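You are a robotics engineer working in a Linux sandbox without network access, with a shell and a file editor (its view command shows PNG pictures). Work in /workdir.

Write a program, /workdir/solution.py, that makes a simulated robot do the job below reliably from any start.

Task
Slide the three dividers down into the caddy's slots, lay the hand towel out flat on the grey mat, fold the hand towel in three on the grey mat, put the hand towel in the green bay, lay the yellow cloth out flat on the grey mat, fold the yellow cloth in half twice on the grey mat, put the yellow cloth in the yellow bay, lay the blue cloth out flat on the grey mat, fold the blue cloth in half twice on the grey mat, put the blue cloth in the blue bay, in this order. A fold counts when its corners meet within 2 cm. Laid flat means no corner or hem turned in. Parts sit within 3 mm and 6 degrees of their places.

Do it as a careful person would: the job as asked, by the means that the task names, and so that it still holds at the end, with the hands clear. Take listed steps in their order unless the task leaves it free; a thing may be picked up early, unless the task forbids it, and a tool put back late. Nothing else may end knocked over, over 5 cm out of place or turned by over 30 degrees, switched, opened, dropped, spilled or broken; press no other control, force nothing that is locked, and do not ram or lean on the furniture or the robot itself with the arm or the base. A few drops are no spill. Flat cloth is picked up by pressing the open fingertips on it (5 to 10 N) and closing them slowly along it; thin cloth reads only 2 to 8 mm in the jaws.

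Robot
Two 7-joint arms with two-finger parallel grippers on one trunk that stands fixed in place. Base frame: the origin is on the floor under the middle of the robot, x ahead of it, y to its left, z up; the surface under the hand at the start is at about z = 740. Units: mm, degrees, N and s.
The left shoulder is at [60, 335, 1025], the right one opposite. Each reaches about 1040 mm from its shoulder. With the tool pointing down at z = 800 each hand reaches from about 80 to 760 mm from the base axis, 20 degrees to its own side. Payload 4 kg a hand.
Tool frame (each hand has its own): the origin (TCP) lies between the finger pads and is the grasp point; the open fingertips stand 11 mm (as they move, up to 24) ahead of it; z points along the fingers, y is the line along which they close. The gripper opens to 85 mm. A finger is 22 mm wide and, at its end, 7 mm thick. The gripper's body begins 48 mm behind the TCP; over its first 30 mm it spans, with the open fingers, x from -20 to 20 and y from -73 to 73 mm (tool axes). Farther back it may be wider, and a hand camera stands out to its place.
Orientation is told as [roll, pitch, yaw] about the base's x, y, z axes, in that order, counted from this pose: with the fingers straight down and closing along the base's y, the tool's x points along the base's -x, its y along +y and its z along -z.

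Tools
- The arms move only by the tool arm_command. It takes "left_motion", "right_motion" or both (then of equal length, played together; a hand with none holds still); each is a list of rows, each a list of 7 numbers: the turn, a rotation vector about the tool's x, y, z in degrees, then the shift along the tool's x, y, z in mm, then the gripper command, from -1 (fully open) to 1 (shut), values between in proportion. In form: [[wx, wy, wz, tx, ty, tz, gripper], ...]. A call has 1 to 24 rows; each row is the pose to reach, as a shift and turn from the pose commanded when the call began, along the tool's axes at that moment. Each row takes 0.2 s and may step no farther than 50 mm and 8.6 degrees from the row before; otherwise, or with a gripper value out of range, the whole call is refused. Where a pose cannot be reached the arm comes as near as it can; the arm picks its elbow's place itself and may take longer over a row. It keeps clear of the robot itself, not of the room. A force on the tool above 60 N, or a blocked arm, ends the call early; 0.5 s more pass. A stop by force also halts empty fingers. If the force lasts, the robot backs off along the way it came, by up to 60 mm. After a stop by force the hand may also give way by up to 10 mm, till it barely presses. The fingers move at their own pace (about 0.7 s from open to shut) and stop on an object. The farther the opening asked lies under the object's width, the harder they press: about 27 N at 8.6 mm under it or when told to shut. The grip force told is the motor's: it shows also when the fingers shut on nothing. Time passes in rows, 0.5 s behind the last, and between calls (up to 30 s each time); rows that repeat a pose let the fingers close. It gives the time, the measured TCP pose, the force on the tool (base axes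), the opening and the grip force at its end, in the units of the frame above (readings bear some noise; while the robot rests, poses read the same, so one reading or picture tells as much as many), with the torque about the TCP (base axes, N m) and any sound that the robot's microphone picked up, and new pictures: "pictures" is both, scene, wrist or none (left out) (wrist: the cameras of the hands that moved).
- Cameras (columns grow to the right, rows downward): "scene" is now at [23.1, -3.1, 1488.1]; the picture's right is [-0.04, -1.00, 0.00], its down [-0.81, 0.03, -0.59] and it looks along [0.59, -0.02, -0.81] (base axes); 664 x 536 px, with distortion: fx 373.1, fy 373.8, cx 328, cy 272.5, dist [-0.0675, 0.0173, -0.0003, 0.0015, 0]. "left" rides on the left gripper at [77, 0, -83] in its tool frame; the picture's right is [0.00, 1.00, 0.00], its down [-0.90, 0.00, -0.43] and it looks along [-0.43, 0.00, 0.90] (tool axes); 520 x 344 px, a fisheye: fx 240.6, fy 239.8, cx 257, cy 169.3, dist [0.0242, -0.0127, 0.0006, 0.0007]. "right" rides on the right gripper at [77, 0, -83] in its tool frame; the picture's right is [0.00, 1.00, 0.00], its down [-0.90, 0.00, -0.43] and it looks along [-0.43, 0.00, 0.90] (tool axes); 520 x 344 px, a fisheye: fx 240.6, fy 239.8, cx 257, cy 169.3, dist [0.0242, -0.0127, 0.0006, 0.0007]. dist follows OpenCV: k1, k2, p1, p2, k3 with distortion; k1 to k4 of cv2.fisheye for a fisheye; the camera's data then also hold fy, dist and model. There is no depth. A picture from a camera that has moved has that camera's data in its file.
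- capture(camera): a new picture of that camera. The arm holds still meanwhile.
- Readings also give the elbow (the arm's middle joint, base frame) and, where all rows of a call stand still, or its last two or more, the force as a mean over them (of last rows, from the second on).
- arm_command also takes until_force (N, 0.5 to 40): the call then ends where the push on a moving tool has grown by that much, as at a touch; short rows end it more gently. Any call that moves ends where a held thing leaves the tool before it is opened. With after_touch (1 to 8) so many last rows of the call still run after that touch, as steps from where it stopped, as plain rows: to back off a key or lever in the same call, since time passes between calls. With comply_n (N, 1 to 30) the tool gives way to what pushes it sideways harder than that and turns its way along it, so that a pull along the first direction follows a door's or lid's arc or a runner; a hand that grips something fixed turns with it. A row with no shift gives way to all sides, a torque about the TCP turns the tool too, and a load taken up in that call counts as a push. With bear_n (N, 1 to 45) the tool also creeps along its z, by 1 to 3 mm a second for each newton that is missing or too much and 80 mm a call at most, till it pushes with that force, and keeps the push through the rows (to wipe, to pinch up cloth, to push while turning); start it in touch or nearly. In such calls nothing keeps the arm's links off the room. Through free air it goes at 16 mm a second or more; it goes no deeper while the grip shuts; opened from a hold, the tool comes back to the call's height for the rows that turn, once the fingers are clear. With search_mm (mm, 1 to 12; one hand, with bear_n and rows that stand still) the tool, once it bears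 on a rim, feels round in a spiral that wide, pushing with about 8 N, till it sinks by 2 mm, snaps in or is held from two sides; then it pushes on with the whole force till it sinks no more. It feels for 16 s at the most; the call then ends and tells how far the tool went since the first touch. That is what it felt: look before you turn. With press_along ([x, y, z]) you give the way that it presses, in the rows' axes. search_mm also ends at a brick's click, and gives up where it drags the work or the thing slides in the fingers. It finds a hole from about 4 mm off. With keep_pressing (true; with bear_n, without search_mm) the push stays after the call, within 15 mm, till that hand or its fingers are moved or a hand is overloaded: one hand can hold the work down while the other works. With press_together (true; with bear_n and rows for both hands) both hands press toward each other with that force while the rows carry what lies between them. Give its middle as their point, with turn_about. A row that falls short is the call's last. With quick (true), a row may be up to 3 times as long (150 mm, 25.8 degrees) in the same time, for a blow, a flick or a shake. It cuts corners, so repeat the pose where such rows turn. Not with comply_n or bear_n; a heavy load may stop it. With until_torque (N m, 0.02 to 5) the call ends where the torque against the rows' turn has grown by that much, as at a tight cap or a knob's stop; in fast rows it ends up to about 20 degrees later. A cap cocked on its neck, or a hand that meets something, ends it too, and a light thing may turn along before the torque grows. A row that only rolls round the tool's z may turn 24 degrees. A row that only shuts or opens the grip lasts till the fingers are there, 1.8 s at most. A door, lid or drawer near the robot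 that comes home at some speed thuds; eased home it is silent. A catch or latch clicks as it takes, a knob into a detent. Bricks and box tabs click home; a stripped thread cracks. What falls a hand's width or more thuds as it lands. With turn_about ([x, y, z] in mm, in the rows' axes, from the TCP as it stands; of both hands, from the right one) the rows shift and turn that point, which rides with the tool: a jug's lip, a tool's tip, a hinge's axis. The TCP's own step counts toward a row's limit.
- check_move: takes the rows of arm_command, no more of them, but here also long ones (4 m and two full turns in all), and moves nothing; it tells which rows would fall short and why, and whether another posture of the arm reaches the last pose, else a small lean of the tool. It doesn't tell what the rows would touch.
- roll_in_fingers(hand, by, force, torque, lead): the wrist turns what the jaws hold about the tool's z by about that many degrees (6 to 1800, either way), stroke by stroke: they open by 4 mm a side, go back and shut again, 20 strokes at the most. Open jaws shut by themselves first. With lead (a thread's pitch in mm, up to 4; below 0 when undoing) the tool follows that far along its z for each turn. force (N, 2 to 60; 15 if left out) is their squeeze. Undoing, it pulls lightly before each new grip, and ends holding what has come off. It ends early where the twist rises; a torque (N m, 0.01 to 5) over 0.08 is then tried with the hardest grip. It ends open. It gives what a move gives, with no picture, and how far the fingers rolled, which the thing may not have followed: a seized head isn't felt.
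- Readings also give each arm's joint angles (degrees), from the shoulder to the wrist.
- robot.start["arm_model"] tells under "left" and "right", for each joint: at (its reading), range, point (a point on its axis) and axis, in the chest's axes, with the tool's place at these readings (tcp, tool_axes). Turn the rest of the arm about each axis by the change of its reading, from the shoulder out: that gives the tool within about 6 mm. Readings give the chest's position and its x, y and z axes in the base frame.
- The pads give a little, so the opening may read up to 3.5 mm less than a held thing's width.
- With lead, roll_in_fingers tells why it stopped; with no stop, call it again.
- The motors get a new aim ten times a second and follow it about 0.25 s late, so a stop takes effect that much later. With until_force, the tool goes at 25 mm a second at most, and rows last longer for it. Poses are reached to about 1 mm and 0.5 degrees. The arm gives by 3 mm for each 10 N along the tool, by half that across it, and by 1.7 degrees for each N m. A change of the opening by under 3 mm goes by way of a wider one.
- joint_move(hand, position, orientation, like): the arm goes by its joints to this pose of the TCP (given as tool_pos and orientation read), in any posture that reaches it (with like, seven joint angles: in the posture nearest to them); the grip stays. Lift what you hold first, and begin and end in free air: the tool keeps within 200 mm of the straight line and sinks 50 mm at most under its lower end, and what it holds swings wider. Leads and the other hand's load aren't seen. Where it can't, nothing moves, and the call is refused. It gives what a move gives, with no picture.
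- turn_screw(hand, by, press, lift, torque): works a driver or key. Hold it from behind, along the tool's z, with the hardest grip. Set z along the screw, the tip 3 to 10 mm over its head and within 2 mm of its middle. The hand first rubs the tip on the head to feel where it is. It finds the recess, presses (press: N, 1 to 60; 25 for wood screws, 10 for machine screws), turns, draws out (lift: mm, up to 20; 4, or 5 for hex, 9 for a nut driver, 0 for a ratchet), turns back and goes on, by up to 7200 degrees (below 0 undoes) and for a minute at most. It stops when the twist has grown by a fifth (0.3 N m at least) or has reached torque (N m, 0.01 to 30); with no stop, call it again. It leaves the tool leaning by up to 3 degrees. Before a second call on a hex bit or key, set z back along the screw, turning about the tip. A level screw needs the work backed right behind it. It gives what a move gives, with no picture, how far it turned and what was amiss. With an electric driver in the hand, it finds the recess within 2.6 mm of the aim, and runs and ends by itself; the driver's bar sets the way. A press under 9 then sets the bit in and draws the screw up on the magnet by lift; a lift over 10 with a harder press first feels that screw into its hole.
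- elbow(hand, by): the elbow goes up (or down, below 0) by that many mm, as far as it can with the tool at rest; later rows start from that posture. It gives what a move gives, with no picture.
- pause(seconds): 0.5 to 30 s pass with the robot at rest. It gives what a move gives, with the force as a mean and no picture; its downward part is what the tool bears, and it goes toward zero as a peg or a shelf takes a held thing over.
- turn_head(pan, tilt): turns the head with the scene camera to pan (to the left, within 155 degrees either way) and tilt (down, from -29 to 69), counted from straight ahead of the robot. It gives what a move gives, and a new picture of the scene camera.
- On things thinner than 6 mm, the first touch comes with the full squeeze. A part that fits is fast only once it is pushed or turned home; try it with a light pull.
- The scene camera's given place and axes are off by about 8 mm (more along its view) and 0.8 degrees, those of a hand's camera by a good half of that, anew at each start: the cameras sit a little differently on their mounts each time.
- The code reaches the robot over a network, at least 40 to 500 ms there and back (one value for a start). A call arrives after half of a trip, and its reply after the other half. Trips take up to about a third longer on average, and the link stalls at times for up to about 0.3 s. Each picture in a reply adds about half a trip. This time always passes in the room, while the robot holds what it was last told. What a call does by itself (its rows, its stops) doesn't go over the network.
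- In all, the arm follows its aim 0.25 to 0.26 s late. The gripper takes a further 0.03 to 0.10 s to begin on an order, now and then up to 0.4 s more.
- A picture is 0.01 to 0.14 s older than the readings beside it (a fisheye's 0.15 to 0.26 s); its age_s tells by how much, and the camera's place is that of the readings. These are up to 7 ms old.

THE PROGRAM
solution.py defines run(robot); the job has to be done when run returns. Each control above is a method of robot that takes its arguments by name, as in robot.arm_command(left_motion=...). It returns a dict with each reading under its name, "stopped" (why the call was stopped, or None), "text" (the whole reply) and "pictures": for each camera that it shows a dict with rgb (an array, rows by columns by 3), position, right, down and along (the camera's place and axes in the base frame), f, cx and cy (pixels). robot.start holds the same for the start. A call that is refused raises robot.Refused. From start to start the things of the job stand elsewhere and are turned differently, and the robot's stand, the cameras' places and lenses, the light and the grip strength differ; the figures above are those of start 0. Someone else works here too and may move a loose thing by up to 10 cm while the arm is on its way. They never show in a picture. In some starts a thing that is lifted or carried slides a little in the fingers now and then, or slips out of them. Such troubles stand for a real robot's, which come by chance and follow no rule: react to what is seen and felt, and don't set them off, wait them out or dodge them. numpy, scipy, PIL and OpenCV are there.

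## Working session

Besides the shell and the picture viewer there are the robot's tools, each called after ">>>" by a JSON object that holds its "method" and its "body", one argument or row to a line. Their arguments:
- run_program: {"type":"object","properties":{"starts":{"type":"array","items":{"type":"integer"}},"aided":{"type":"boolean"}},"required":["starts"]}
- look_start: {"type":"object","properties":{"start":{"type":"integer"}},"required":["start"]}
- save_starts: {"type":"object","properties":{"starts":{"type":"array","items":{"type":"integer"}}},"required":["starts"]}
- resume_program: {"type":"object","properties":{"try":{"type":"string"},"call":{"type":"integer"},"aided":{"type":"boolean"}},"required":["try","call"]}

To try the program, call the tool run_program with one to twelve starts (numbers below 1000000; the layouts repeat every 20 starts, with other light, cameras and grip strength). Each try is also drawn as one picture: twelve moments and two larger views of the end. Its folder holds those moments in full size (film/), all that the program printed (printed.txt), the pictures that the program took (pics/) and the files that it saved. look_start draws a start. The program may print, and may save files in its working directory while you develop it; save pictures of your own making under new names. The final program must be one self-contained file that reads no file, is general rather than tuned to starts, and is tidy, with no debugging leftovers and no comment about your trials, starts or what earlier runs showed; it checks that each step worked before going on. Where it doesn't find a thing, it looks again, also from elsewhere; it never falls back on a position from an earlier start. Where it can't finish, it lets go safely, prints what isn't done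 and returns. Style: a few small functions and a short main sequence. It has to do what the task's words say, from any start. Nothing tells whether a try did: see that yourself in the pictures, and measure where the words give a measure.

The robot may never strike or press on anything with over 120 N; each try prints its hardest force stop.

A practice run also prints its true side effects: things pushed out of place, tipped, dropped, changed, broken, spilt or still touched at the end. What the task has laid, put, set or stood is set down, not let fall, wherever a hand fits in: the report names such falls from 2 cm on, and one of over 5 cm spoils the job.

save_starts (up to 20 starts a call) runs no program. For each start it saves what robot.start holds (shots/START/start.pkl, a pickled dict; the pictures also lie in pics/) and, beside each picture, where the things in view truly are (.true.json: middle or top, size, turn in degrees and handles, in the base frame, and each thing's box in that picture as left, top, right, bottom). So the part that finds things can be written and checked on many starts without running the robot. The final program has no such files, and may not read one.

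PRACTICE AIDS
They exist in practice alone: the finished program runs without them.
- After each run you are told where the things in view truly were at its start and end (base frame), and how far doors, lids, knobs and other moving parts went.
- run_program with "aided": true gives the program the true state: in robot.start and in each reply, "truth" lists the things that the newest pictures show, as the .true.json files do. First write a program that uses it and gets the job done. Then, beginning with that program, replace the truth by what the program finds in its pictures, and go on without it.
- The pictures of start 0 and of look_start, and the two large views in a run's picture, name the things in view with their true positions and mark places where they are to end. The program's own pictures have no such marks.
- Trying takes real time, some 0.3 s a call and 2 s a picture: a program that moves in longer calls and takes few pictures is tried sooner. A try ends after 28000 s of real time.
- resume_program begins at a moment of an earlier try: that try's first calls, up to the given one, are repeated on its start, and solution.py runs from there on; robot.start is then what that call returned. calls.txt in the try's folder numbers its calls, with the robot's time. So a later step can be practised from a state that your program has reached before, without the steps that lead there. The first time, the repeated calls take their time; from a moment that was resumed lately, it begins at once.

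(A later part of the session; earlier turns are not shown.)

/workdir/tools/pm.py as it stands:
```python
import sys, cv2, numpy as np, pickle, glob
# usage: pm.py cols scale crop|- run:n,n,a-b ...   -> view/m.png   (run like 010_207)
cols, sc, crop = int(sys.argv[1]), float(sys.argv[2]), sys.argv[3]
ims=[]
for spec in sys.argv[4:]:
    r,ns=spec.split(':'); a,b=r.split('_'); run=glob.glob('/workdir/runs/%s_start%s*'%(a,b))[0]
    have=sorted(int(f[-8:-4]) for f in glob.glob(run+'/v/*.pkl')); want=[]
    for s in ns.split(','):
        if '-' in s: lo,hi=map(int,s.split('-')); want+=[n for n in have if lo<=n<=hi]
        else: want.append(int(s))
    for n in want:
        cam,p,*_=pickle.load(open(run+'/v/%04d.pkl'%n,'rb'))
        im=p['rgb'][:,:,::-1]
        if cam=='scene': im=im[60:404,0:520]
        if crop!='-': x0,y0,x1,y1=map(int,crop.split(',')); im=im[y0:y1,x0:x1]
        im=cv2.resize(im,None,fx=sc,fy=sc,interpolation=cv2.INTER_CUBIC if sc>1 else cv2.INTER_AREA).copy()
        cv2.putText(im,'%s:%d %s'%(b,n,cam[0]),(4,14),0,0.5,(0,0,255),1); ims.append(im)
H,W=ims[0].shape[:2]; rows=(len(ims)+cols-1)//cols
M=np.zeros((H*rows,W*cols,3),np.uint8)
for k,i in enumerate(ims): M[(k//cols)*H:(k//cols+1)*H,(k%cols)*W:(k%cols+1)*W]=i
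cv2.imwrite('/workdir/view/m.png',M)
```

View /workdir/view/m.png

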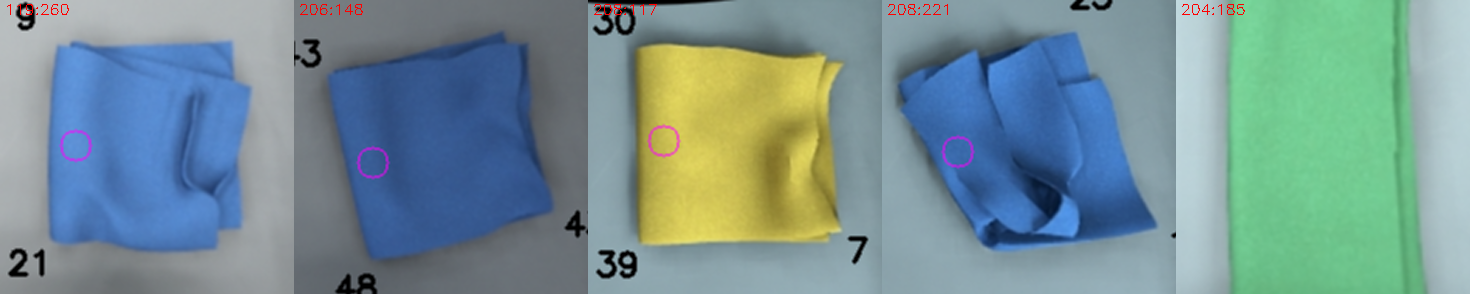

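```bash
cd /workdir && for d in runs/016_*; do grep -A4 "MIDDLE [a-z]* 66" $d/log.txt | grep -v "RELEASE\|^--\|ROUTE\|FLAT\|STOW" | sed 's/^\[\([0-9]*\) [^]]*\]/\1/; s/PINCH//; s/tilt//; s/lifted/>/' | tr '\n' ' ' | sed "s/\([0-9]* MIDDLE\)/\n${d: -3} \1/g" | cut -c1-190; done | grep . | sort -k4,4
```

```text
203 52 MIDDLE end 66 12 58  left  [0. 0.] shut 7.2 > 6.6 67 FOLDED? [ 8.1 10.4 -1.1 -3.1] 12.3 
207 191 MIDDLE end 66 12 198  left  [0. 0.] shut 5.5 > 4.7 205 FOLDED? [19.6 -4.3 11.2  0.9] 16.8 
208 82 MIDDLE end 66 20 88  left  [0. 0.] shut 5.3 > 5.3 95 FOLDED? [9.7 7.6 0.6 1.6] 8.0 
106 127 MIDDLE mid 66 12 133  left  [0. 0.] shut 12.6 > 10.7 140 FOLDED? [11.9 10.8  1.6 -6.9] 11.7 
111 100 MIDDLE mid 66 12 106  left  [0. 0.] shut 6.6 > 5.8 113 FOLDED? [5.6 1.4 6.7 2.7] 8.9 
201 77 MIDDLE mid 66 20 83  left  [0. 0.] shut 6.3 > 6.1 90 FOLDED? [ 1.7  4.4 11.1  8.5] 8.0 
205 161 MIDDLE mid 66 20 167  left  [0. 0.] shut 5.8 > 4.9 174 FOLDED? [4.6 0.9 6.8 3.5] 3.0 
206 96 MIDDLE mid 66 20 102  left  [0. 0.] shut 6.3 > 4.8 109 FOLDED? [ 9.9 -1.1  8.4  3.6] 14.6 
201 231 MIDDLE off 66 12 237  left  [0. 0.] shut 5.1 > 3.0 244 FOLDED? [28.3 -2.1  8.8 -0.6] 20.0 246 trouble: bad fold 
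202 78 MIDDLE off 66 20 84  left  [0. 0.] shut 6.4 > 2.1 91 FOLDED? [ 3.8 -2.8  3.5 11.9] 6.5 
207 91 MIDDLE off 66 20 97  left  [0. 0.] shut 7.4 > 5.9 104 FOLDED? [17.1  9.2 -0.8 11.5] 13.3 
204 194 MIDDLE seq 66 12 201  right  [0. 0.] shut 5.4 > 2.1 208  left  [0. 0.] shut 5.2 > 2.8 216 FOLDED? [ 14.8 -22.8   9.8  11.2] 18.6 
205 84 MIDDLE seq 66 20 91  right  [0. 0.] shut 2.5 > 2.5 98  left  [0. 0.] shut 7.0 > 3.3 107 FOLDED? [13.5 32.3 26.1  9.1] 26.6 
209 268 MIDDLE seq 66 20 275  right  [ 0.  -0.2] shut 4.6 > 4.6 282  left  [0. 0.] shut 7.2 > 4.1 290 FOLDED? [8.  9.6 6.5 5.2] 15.2 
119 149 MIDDLE two 66 12 156  left  [ 0.  -9.6] shut 4.9 > 4.5 156  right  [-0.  -9.5] shut 3.9 > 3.8 164 FOLDED? [ 4.2  5.5  5.6 10.7] 9.8 
204 78 MIDDLE two 66 20 85  left  [-0.  -9.6] shut 9.6 > 7.1 85  right  [ 0.  -9.6] shut 4.4 > 3.9 93 FOLDED? [ 0.3 21.   2.1 -5.7] 18.6 
207 289 MIDDLE two 66 20 297 STOP stopped in row 11 (left hand): the held thing left the tool; the commanded pose is now the measured one 299 STOP stopped in row 3 (left hand): the held thin
209 81 MIDDLE two 66 20 88  left  [ 0.  -9.2] shut 5.1 > 4.6 88  right  [ 0.  -9.2] shut 8.0 > 6.0 99 FOLDED? [ 3.8  1.8  2.3 -2.6] 4.5 
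```

```bash
cd /workdir && for s in 111 119 106; do echo == $s; grep -v TEXT runs/010_start$s/log.txt | cut -c1-210 | head -32; done
```

```text
== 111
[31 108s r200] STATE survey
[34 115s r214] bars [(array([642.2, 326.4,  76.8]), 8, np.float32(0.48)), (array([711.9, 309.7,  76.7]), 6, np.float32(0.46)), (array([676.8, 316.9,  76.9]), 5, np.float32(0.35))]
[36 119s r220] bars [(array([642.5, 325.7,  76.9]), 8, np.float32(0.51)), (array([712.2, 309. ,  76.6]), 5, np.float32(0.45)), (array([677.1, 316.9,  77. ]), 5, np.float32(0.34))]
[44 145s r244] seen [ 77.7 848.3  -3. ] 0.107446045 [413.8 141.7 840.   -0.2  15.1 179.7]
[44 145s r244] Trying again: the divider is not seen in the hand
[48 158s r256] seen [ -5.7 816.    0.7] 0.3454876 [ 413.7  139.5  840.    -0.2   15.1 -179.8]
[51 165s r271] caddy [ 442.7 -164.9   -0.1]
[53 172s r277] force [-0.5  2.6  5.5] [-0.41, 0.01, -0.05] [ 0.4 -1.3  2.6  0.   0.8  0.2]
[54 174s r279] home [-1.1  1.7  2.7] [ 0.1 -1.6 14.6 -0.1  0.2  0.2]
[55 176s r280] Trying again: the divider did not go in
[59 191s r295] seen [ -6.8 815.6  -8.6] 0.3573714 [ 409.8  139.6  838.4    0.1   15.  -180. ]
[62 198s r312] caddy [ 442.7 -160.9    0.1]
[64 205s r318] force [ 0.5 -0.2 -0. ] [-0.01, 0.02, 0.07] [-0.6  1.6 -1.7  0.2  0.1 -0.3]
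[65 207s r321] home [-0.7  4.2  5.9] [ 0.6 -0.7  0.4 -0.4 -0.6 -0.1]
[69 214s r329] caddy [ 442.9 -163.2   -0.1]
[69 214s r330] seated 7.392737068848897 -0.38321311533093194 -0.269540784454195 0.5509374
[73 229s r348] bars [(array([640.8, 324.7,  76.6]), 5, np.float32(0.43)), (array([710.9, 310.2,  76.4]), 10, np.float32(0.34))]
[75 233s r354] bars [(array([641.9, 325.5,  76.8]), 5, np.float32(0.38)), (array([711.7, 309.5,  76.4]), 9, np.float32(0.35))]
[81 249s r364] DROPPED at [443.5 142.  829.4   0.   15.1 169.6]
[87 265s r382] bars [(array([716.8, 307.5,  76.4]), 5, np.float32(0.4))]
[89 269s r387] bars [(array([716.8, 307.7,  76.8]), 5, np.float32(0.43))]
[97 296s r408] seen [ 78.5 854.4  -3.2] 0.10628639 [ 413.8  276.2  840.4    0.    15.2 -179.7]
[97 296s r408] Trying again: the divider is not seen in the hand
[101 310s r419] seen [ 77.5 848.6  -1. ] 0.09708166 [ 414.3  274.2  839.     0.    15.1 -179.8]
[101 310s r419] Trying again: the divider is not seen in the hand
[105 323s r432] seen [ 77.9 846.9  -4.2] 0.11665484 [413.1 275.1 839.3   0.   14.6 179.7]
GIVING UP Trying again: the divider is not seen in the hand
[105 323s r432] dev stop
== 119
[31 99s r184] STATE survey
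[34 107s r205] bars [(array([698.6, 372.2,  65.7]), 11, np.float32(0.6)), (array([659.6, 373.1,  65.8]), 8, np.float32(0.54)), (array([627. , 388. ,  65.6]), 5, np.float32(0.46))]
[36 112s r217] bars [(array([692.4, 357.3,  65.6]), 10, np.float32(0.61)), (array([660. , 372.4,  66. ]), 7, np.float32(0.55)), (array([627.7, 388. ,  65.4]), 5, np.float32(0.39))]
[44 135s r241] seen [ -6.1 815.1   1. ] 0.46529657 [ 413.   120.6  840.5    0.2   14.9 -179.9]
[47 142s r254] caddy [ 442.  -164.4   -0.1]
[49 147s r261] force [ 1.5 -0.1 -0.2] [0.01, -0.07, 0.08] [ 0.3  0.  -0.2  0.2 -0.   0. ]
[50 150s r263] home [-0.4  0.2  6.5] [ 0.1 -1.  -0.4  0.2 -0.5 -0.1]
[54 156s r271] caddy [ 441.2 -165.4   -0.2]
[54 156s r272] seated 7.407210926804668 -0.905942348709118 -0.38014367505541424 0.5785649
[58 172s r291] bars [(array([695.1, 356.4,  65.4]), 5, np.float32(0.5)), (array([663. , 372. ,  64.9]), 6, np.float32(0.46))]
[60 176s r298] bars [(array([663. , 370.8,  64.9]), 6, np.float32(0.49)), (array([696.1, 356.9,  65.4]), 5, np.float32(0.45))]
[66 188s r306] DROPPED at [ 660.4  324.6  826.1   -0.2   15.3 -122.5]
[72 207s r327] bars []
[75 215s r340] bars [(array([658.6, 332.2,  65.9]), 35, np.float32(0.66)), (array([658.6, 332.2,  65.9]), 35, np.float32(0.66))]
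[77 221s r348] bars [(array([658.1, 332.8,  65.9]), 37, np.float32(0.67))]
[91 269s r396] bars [(array([459.3, 121.2,  -0.4]), 8, np.float32(0.44))]
[93 272s r402] bars [(array([459.9, 120.2,  -0.5]), 9, np.float32(0.32))]
[97 287s r412] Trying again: the divider is not in the fingers
[103 305s r432] bars []
[105 311s r439] bars [(array([417.8, 108.2,  -0.8]), 35, np.float32(0.62)), (array([417.8, 108.2, 179.2]), 35, np.float32(0.62))]
[107 316s r446] bars []
[109 321s r454] bars []
[112 335s r464] bars []
[114 339s r470] bars []
[116 344s r476] bars []
[116 344s r476] Trying again: no divider is to be seen
[120 356s r492] bars []
[122 363s r501] bars [(array([417.3, 108.3, 179.3]), 35, np.float32(0.61)), (array([417.3, 108.3,  -0.7]), 35, np.float32(0.61))]
[124 369s r509] bars []
[126 374s r517] bars [(array([417.7, 108.7,  -0.7]), 36, np.float32(0.63)), (array([417.7, 108.7, 179.3]), 36, np.float32(0.63))]
[135 404s r543] seen [-43.1 817.6   0.5] 0.5115243 [420.6 271.3 839.2  -0.2  -0.1 179.6]
[138 411s r556] caddy [ 441.4 -165.    -0.1]
== 106
[31 98s r184] STATE survey
[34 105s r208] bars [(array([635.5, 370.9,  83.2]), 12, np.float32(0.62)), (array([671. , 366.2,  83.2]), 8, np.float32(0.56)), (array([706.5, 361. ,  83.2]), 5, np.float32(0.52))]
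[36 109s r215] bars [(array([635. , 370.7,  83.2]), 11, np.float32(0.6)), (array([670.4, 365.7,  83.2]), 7, np.float32(0.52)), (array([705.8, 360.3,  83.1]), 4, np.float32(0.43))]
[44 133s r238] seen [ -5.6 817.9   0.2] 0.59547174 [ 413.2  120.6  841.7    0.3   14.9 -179.9]
[47 140s r256] caddy [ 442.5 -164.2   -0.1]
[49 145s r262] force [1.6 0.1 0.1] [-0.01, -0.06, 0.06] [-0.4 -0.9  1.  -0.1 -0.2 -0.1]
[50 147s r265] home [-1.7  1.2  5.8] [-0.1 -0.7 -0.4  0.  -0.2 -0.1]
[54 153s r272] caddy [ 441.3 -165.6   -0.2]
[54 153s r273] seated 7.3999908419261375 -0.9999996729754912 -4.711613434592298e-09 0.57114434
[58 167s r288] bars [(array([632.3, 370.4,  82.8]), 8, np.float32(0.52)), (array([667.8, 365.3,  82.9]), 5, np.float32(0.51))]
[64 180s r298] DROPPED at [544.3 247.2 824.9   0.1  15.  131.4]
[70 192s r316] bars [(array([628.9, 370.4,  82.9]), 5, np.float32(0.52))]
[78 216s r340] seen [ -7.4 813.7  -0. ] 0.5698893 [413.1 119.  838.3  -0.2  15.2 179.9]
[81 222s r353] caddy [ 441.  -165.2   -0.3]
[83 227s r358] force [-0.1  0.5  0.1] [0.01, 0.01, 0.02] [ 0.7 -0.7 -0.3 -0.1 -0.3  0.1]
[84 229s r360] home [-0.5  2.8  7.5] [ 0.5 -0.6  0.2  0.1  0.2  0.2]
[88 235s r368] caddy [ 441.8 -165.1   -0. ]
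[88 235s r368] seated -7.007784334552895 -1.1360587743129145 0.4417053164647801 0.57521635
[92 250s r386] bars [(array([539.2, 235. , 131.2]), 29, np.float32(0.34))]
[106 285s r422] bars [(array([419.7, 121.9,  -0. ]), 29, np.float32(0.38)), (array([425.4, 121.9, 180. ]), 29, np.float32(0.37))]
[124 336s r463] seen [  3.6 813.5  -1.1] 0.6570275 [ 419.6  224.3  838.6   -0.1    0.3 -179.9]
[131 348s r488] Trying again: the caddy is not to be seen
[135 360s r499] seen [  3.6 815.5  -0.5] 0.66548216 [ 420.8  224.9  840.7    0.    -0.2 -179.9]
[142 372s r526] Trying again: the caddy is not to be seen
[146 384s r536] seen [  3.9 813.6  -0.5] 0.66010374 [ 420.   226.2  838.6    0.    -0.2 -179.9]
[153 397s r566] Trying again: the caddy is not to be seen
[157 410s r577] seen [  3.5 815.1  -1.2] 0.65797544 [419.6 225.  840.1   0.    0.3 179.6]
[164 423s r606] Trying again: the caddy is not to be seen
[168 435s r618] seen [  3.5 814.6  -1.1] 0.6551591 [ 419.6  225.   840.     0.     0.2 -179.9]
GIVING UP Trying again: the caddy is not to be seen
[175 447s r646] dev stop
```

```bash
cd /workdir && python3 tools/pm.py 4 0.75 - 010_111:41-44 010_111:94-97 010_111:48 010_119:72-77 010_119:88-93 010_119:100-107 010_119:135 2>&1 | tail -3
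```

```text
    cam,p,*_=pickle.load(open(run+'/v/%04d.pkl'%n,'rb'))
                         ~~~~^^^^^^^^^^^^^^^^^^^^^^^^^^
FileNotFoundError: [Errno 2] No such file or directory: '/workdir/runs/010_start111/v/0048.pkl'
```

View /workdir/view/m.png

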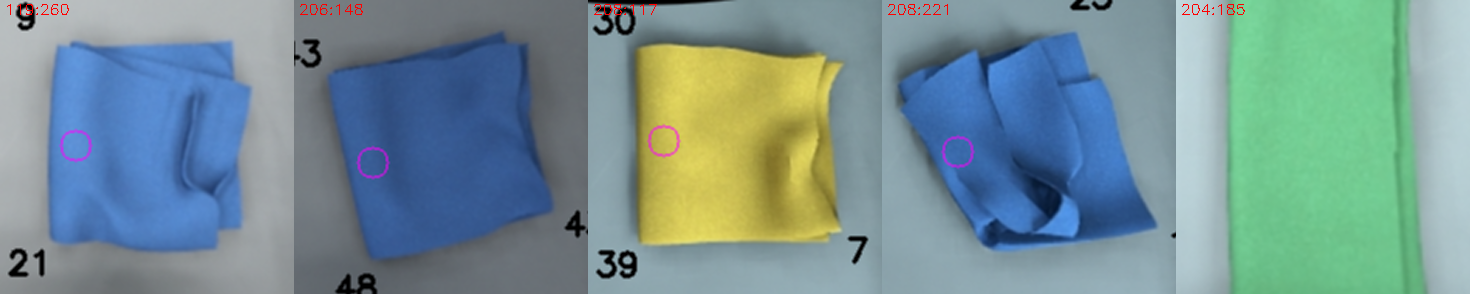

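```bash
cd /workdir && python3 tools/pm.py 4 0.73 - 010_111:41-48 010_111:94-97 010_119:72-77 010_119:88-93 010_119:100-107 010_119:130-135 2>&1 | tail -3
```

```text
(no output)
```

View /workdir/view/m.png

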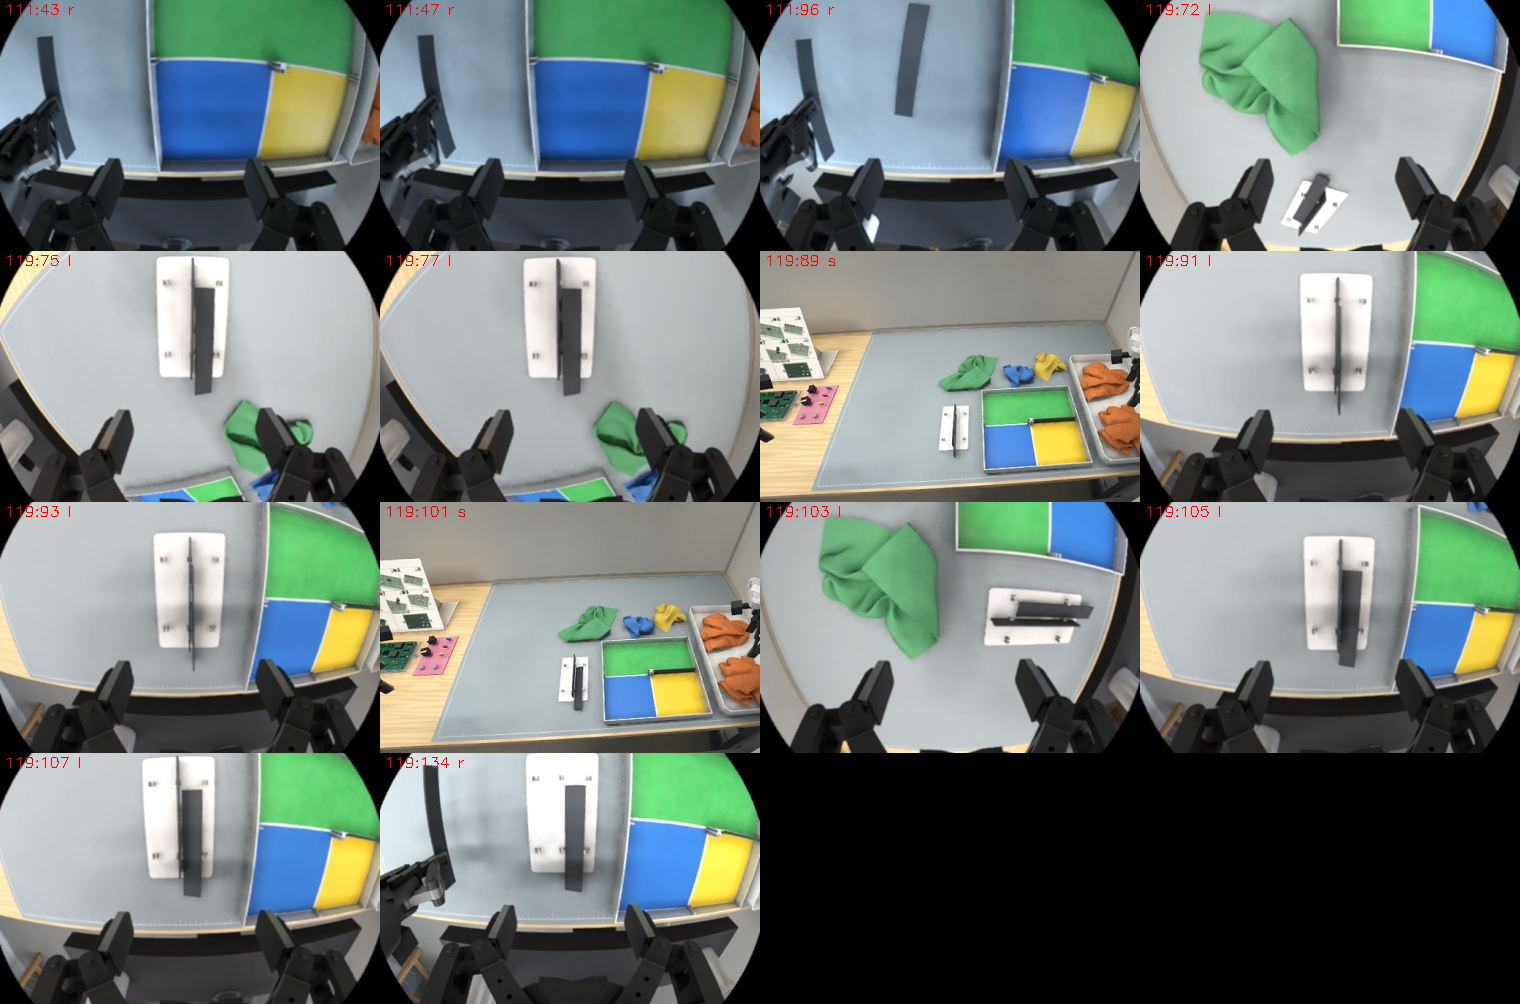

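```bash
cd /workdir && grep -h -A2 "STOP" runs/016_*/log.txt | grep -v "^--\|FLAT" | sed 's/^\[\([0-9]*\) [^]]*\]/\1/; s/; the commanded pose is now the measured one//' | cut -c1-130 | head -48; grep -h TEXT runs/016_*/log.txt | sed 's/^\[[^]]*\]//; s/[0-9.]\+/N/g' | sort | uniq -c | sort -rn | head -8 | cut -c1-220
```

```text
271 STOP stopped in row 7 (left hand): the held thing left the tool
273 PINCH right tilt [-3.6 -7.8] shut 2.2 lifted 2.2
273 PINCH left tilt [ 4.  12.8] shut 1.9 lifted 2.6
41 STOP stopped in row 3 (right hand): the held thing left the tool
41 PINCH right tilt [  4.  -14.9] shut 0.0 lifted 0.0
41 PINCH left tilt [-4.  0.] shut 2.3 lifted 2.3
71 STOP stopped in row 7 (right hand): the held thing left the tool
71 trouble: the cloth is not in the fingers
85 STOP stopped in row 3 (right hand): the held thing left the tool
85 PINCH left tilt [ 4.  -2.8] shut 1.8 lifted 1.8
85 PINCH right tilt [-4.  -2.8] shut 0.9 lifted 0.6
39 STOP stopped in row 3 (left hand): the held thing left the tool
39 PINCH right tilt [4. 0.] shut 2.3 lifted 0.0
39 PINCH left tilt [4. 0.] shut 4.5 lifted 0.1
231 STOP stopped in row 3 (left hand): the held thing left the tool
231 PINCH left tilt [4. 0.] shut 5.4 lifted 0.1
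231 PINCH right tilt [-4.  0.] shut 1.9 lifted 1.9
243 STOP stopped in row 14 (left hand): the arm was blocked (arm near the other arm)
243 trouble: a hand was stopped on its way
263 STOP stopped in row 2 (left hand): the arm was blocked (arm near the other arm)
263 trouble: a hand was stopped with the cloth
111 STOP stopped in row 4 (right hand): the arm was blocked (hand on the other arm)
111 trouble: a hand was stopped with the cloth
112 TEXT ['the left forearm leant on something, up to 8 N']
237 STOP stopped in row 1 (right hand): the held thing left the tool
242 PLAN (np.float64(0.03), np.float64(0.0)) {'left': array([ 443.3,  266. ,  741. ,   -4. ,    0. , -240.6])}
57 STOP stopped in row 3 (left hand): the held thing left the tool
57 PINCH left tilt [4. 0.] shut 0.0 lifted 0.0
57 PINCH right tilt [-4.  0.] shut 3.0 lifted 2.8
297 STOP stopped in row 11 (left hand): the held thing left the tool
299 STOP stopped in row 3 (left hand): the held thing left the tool
299 PINCH left tilt [ 0. -9.] shut 3.3 lifted 0.1
299 PINCH right tilt [-0. -9.] shut 5.4 lifted 5.4
      2  TEXT ['the left forearm leant on something, up to N N']
```

```bash
cd /workdir && cat tools/fake.py; cat build.sh; cat src/main.py 2>/dev/null
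```

```text
# dry run of solution.py against a kinematic stand-in that replays stored pictures: catches plain coding errors only
import sys, os, pickle, glob, numpy as np
run, pics = sys.argv[1], [int(a) for a in sys.argv[2:]]
os.makedirs('/tmp/fake_start'+run.split('start')[1], exist_ok=True); os.chdir('/tmp/fake_start'+run.split('start')[1])
exec(open('/workdir/solution.py').read().replace('def run(', 'def run_('))
def raw(n): return pickle.load(open('/workdir/runs/%s/v/%04d.pkl'%(run,n),'rb'))
class Fake:
    Refused = KeyError
    def __init__(s):
        s.st = dict(raw(4)[3]); s.st['arm_model']=pickle.load(open(glob.glob('/workdir/shots/*/start.pkl')[0],'rb'))['arm_model']; s.start = s.st; s.st['text']='clock'; s.st['stopped']=None; s.k = 0
    def out(s): s.st = dict(s.st, clock=s.st['clock']+4, stopped=None); return s.st
    def joint_move(s, hand, position, orientation, like):
        s.st[hand+'_tool_pos'], s.st[hand+'_orientation'] = position, orientation; s.j(hand); return s.out()
    def j(s,h): s.st[h+'_joint angles']=[-SIDE[h]*bearing(np.array(s.st[h+'_tool_pos'][:2])-SHOULDER[h][:2])-10,35,-12,85,5,60]+[185-wind(h,np.array([*s.st[h+'_tool_pos'],*s.st[h+'_orientation']]))]
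    def arm_command(s, **k):
        for h in HANDS:
            if h+'_motion' in k:
                rows=np.array(k[h+'_motion']); assert len(rows)<=24
                p=np.array([*s.st[h+'_tool_pos'],*s.st[h+'_orientation']]); A=tool_axes(p); r=rows[-1]
                R=A@Rotation.from_rotvec(r[:3],degrees=True).as_matrix()@np.diag([-1,1,-1])
                s.st[h+'_tool_pos']=(p[:3]+A@r[3:6]).tolist(); s.st[h+'_orientation']=Rotation.from_matrix(R).as_euler('xyz',degrees=True).tolist()
                s.st[h+'_width']=max(3,(1-r[6])*42.5); s.j(h)
        return s.out()
    def elbow(s,**k): return s.out()
    def pause(s,**k): return s.out()
    def turn_head(s,**k): return s.out()
fake=Fake(); cur=[0]
def picture(self, camera):
    n=pics[cur[0]%len(pics)]
    if camera=='scene': n=max(m for m in (int(f[-8:-4]) for f in glob.glob('/workdir/runs/%s/v/*.pkl'%run)) if m<n and raw(m)[0]=='scene')
    elif self.opening[camera]>80: cur[0]+=1
    return raw(n)[1]
Rig.picture=picture
dev(Spy(fake))
#!/bin/bash
# usage: build.sh experiment.py   (dev build)  |  build.sh (final build)
cd /workdir/src
parts=""; for f in base vision rig caddy dividers sight cloth main; do [ -f $f.py ] && parts="$parts $f.py"; done
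if [ -n "$1" ]; then cat $parts dev.py ../exp/$1 > ../solution.py; else cat $parts > ../solution.py; fi
python3 -m py_compile ../solution.py && wc -l ../solution.py
```

```bash
cd /workdir && wc -l src/*.py exp/e5.py && cat build.sh && cat src/base.py
```

```text
  141 src/base.py
  209 src/caddy.py
  322 src/cloth.py
   72 src/dev.py
  290 src/dividers.py
  186 src/rig.py
  142 src/sight.py
  128 src/vision.py
  172 exp/e5.py
 1662 total
#!/bin/bash
# usage: build.sh experiment.py   (dev build)  |  build.sh (final build)
cd /workdir/src
parts=""; for f in base vision rig caddy dividers sight cloth main; do [ -f $f.py ] && parts="$parts $f.py"; done
if [ -n "$1" ]; then cat $parts dev.py ../exp/$1 > ../solution.py; else cat $parts > ../solution.py; fi
python3 -m py_compile ../solution.py && wc -l ../solution.py
"""Slides three dividers into the caddy, then spreads, folds and stows the hand towel and two cloths.

Lengths are in mm and angles in degrees. A hand's pose is [x, y, z, roll, pitch, yaw], as the robot reads it;
a thing's pose on the table is [x, y, yaw].
"""
from collections import namedtuple
from itertools import combinations, permutations, product

import cv2
import numpy as np
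from scipy import ndimage
from scipy.optimize import least_squares, minimize
from scipy.spatial.transform import Rotation

HANDS = ("left", "right")
SIDE = {"left": 1, "right": -1}
SHOULDER = {"left": np.array([60.0, 335.0, 1025.0]), "right": np.array([60.0, -335.0, 1025.0])}
PARK = {"left": np.array([330.0, 560.0, 1020.0, 0, 0, 130.0]), "right": np.array([380.0, -400.0, 1020.0, 0, 0, -110.0])}
STANDBY = np.array([340.0, -200.0, 1000.0, 0, 0, -30.0])       # where the right hand waits while the left one works
UPPER_ARM, FOREARM, WRIST = 421.0, 314.0, 310.0
ARM_SPAN = 718.0                    # the farthest that a wrist is sent from its shoulder
TIP = 23.0                          # the nearly shut fingertips stand this far ahead of the TCP
OPEN = 85.0
GRIPPER = np.array([(0, 0, 0, 22), (0, 45, -55, 28), (0, -45, -55, 28), (77, 0, -85, 35), (0, 0, -110, 48), (-42, 0, -122, 28),
                    (55, 0, -170, 42), (0, 0, -175, 52), (0, 0, -240, 58)], float)       # balls in the tool's frame


class Trouble(Exception):
    """A step did not work out."""


# ---------------------------------------------------------------- geometry

def heading(degrees):
    return np.array([np.cos(np.radians(degrees)), np.sin(np.radians(degrees))])


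def bearing(vector):
    return np.degrees(np.arctan2(vector[1], vector[0]))


def wrap(degrees, period=360):
    return (degrees + period / 2) % period - period / 2


def length(vectors):
    return np.linalg.norm(vectors, axis=-1)


def unit(vector):
    return vector / (length(vector) + 1e-9)


def placed(pose, points):
    """Plane points, given in the frame of a thing at pose, in the base frame."""
    c, s = heading(pose[2])
    return np.asarray(points, float) @ np.array([[c, s], [-s, c]]) + pose[:2]


def local(pose, points):
    """The inverse of placed."""
    return placed([0, 0, -pose[2]], np.asarray(points, float)[..., :2] - pose[:2])


def at_height(points, z):
    points = np.asarray(points, float)[..., :2]
    return np.concatenate([points, np.broadcast_to(z, points.shape[:-1])[..., None]], -1)


def grid(low, high, cell):
    return np.stack(np.meshgrid(*[np.arange(a, b + cell / 2, cell) for a, b in zip(low, high)], indexing="ij"), -1)


def tool_axes(pose):
    (cr, cp, cy), (sr, sp, sy) = heading(np.asarray(pose[3:], float))
    return np.array([[-cy * cp, cy * sp * sr - sy * cr, -cy * sp * cr - sy * sr],
                     [-sy * cp, sy * sp * sr + cy * cr, -sy * sp * cr + cy * sr],
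                     [sp, cp * sr, -cp * cr]])


def shifted(pose, dx=0.0, dy=0.0, dz=0.0):
    return np.asarray(pose, float) + [dx, dy, dz, 0, 0, 0]


def wind(hand, pose):
    """How far the wrist is wound, 0 to 360: at either end its last joint meets a stop."""
    return (SIDE[hand] * (pose[5] - bearing(pose[:2] - SHOULDER[hand][:2])) + 10) % 360


def limbs(hand, pose):
    """Where the wrist and the elbow are, with the elbow up."""
    wrist = pose[:3] - WRIST * tool_axes(pose)[:, 2]
    arm = wrist - SHOULDER[hand]
    span = length(arm)
    cosine = (span ** 2 + UPPER_ARM ** 2 - FOREARM ** 2) / (2 * span * UPPER_ARM)
    slope = np.arcsin(arm[2] / span) + np.arccos(np.clip(cosine, -1, 1))
    return wrist, SHOULDER[hand] + UPPER_ARM * np.array([*np.cos(slope) * unit(arm[:2]), np.sin(slope)])


def strain(hand, pose):
    """0 for a pose that the arm reaches with ease and its elbow up, else about how many mm or degrees are lacking."""
    wrist, elbow = limbs(hand, pose)
    span, bend = length(wrist - SHOULDER[hand]), np.degrees(np.arccos(unit(pose[:3] - wrist) @ unit(wrist - elbow)))
    return max(span - ARM_SPAN, 0) + max(275 - span, 0) + max(abs(wind(hand, pose) - 183) - 150, 0) + max(bend - 108, 0)


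def balls(hand, pose, elbow=None):
    """Balls, as rows of middle and radius, that cover a gripper behind its fingers, its camera and its arm."""
    wrist, raised = limbs(hand, pose)
    elbow = raised if elbow is None else elbow
    tool = np.column_stack([pose[:3] + GRIPPER[:, :3] @ tool_axes(pose).T, GRIPPER[:, 3]])
    return np.vstack([tool, np.linspace([*wrist, 62], [*elbow, 80], 5), np.linspace([*SHOULDER[hand], 70], [*elbow, 80], 4, False)])


def fingertips(pose, sign=1):
    """The pose of the fingertips from the TCP's; with sign -1 the other way round."""
    return shifted(pose, *sign * TIP * tool_axes(pose)[:, 2])


def overlaps(left, right):
    """How deep each ball of one arm lies in each ball of the other."""
    left, right = left[..., :, None, :], right[..., None, :, :]
    return left[..., 3] + right[..., 3] - length(left[..., :3] - right[..., :3])


def lacks(poses, table):
    """By how much these hands' poses are out of reach, too near the table and too near each other."""
    covers = [balls(hand, pose) for hand, pose in poses.items()]
    found = [[strain(hand, pose) for hand, pose in poses.items()], *[table + cover[:, 3] - cover[:, 2] for cover in covers]]
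    return np.concatenate(found + ([overlaps(*covers).ravel()] if covers[1:] else [])).clip(0)


def leaning(aims, table, roll_cost=1.0):
    """Poses that have the fingertips at their aims and lean no more than they must, and a measure of their awkwardness."""
    def poses(leans):
        return {hand: fingertips(np.add(aims[hand], [0, 0, 0, *lean, 0]), -1) for hand, lean in zip(aims, leans.reshape(-1, 2))}

    costs = np.tile([roll_cost / 4, 1 / 4], len(aims))
    fit = least_squares(lambda leans: np.concatenate([lacks(poses(leans), table), costs * leans]),
                        np.full(len(costs), 3.0) * (costs < 1), x_scale=1.0, ftol=1e-3, max_nfev=25)
    return poses(fit.x), length(fit.fun)
```

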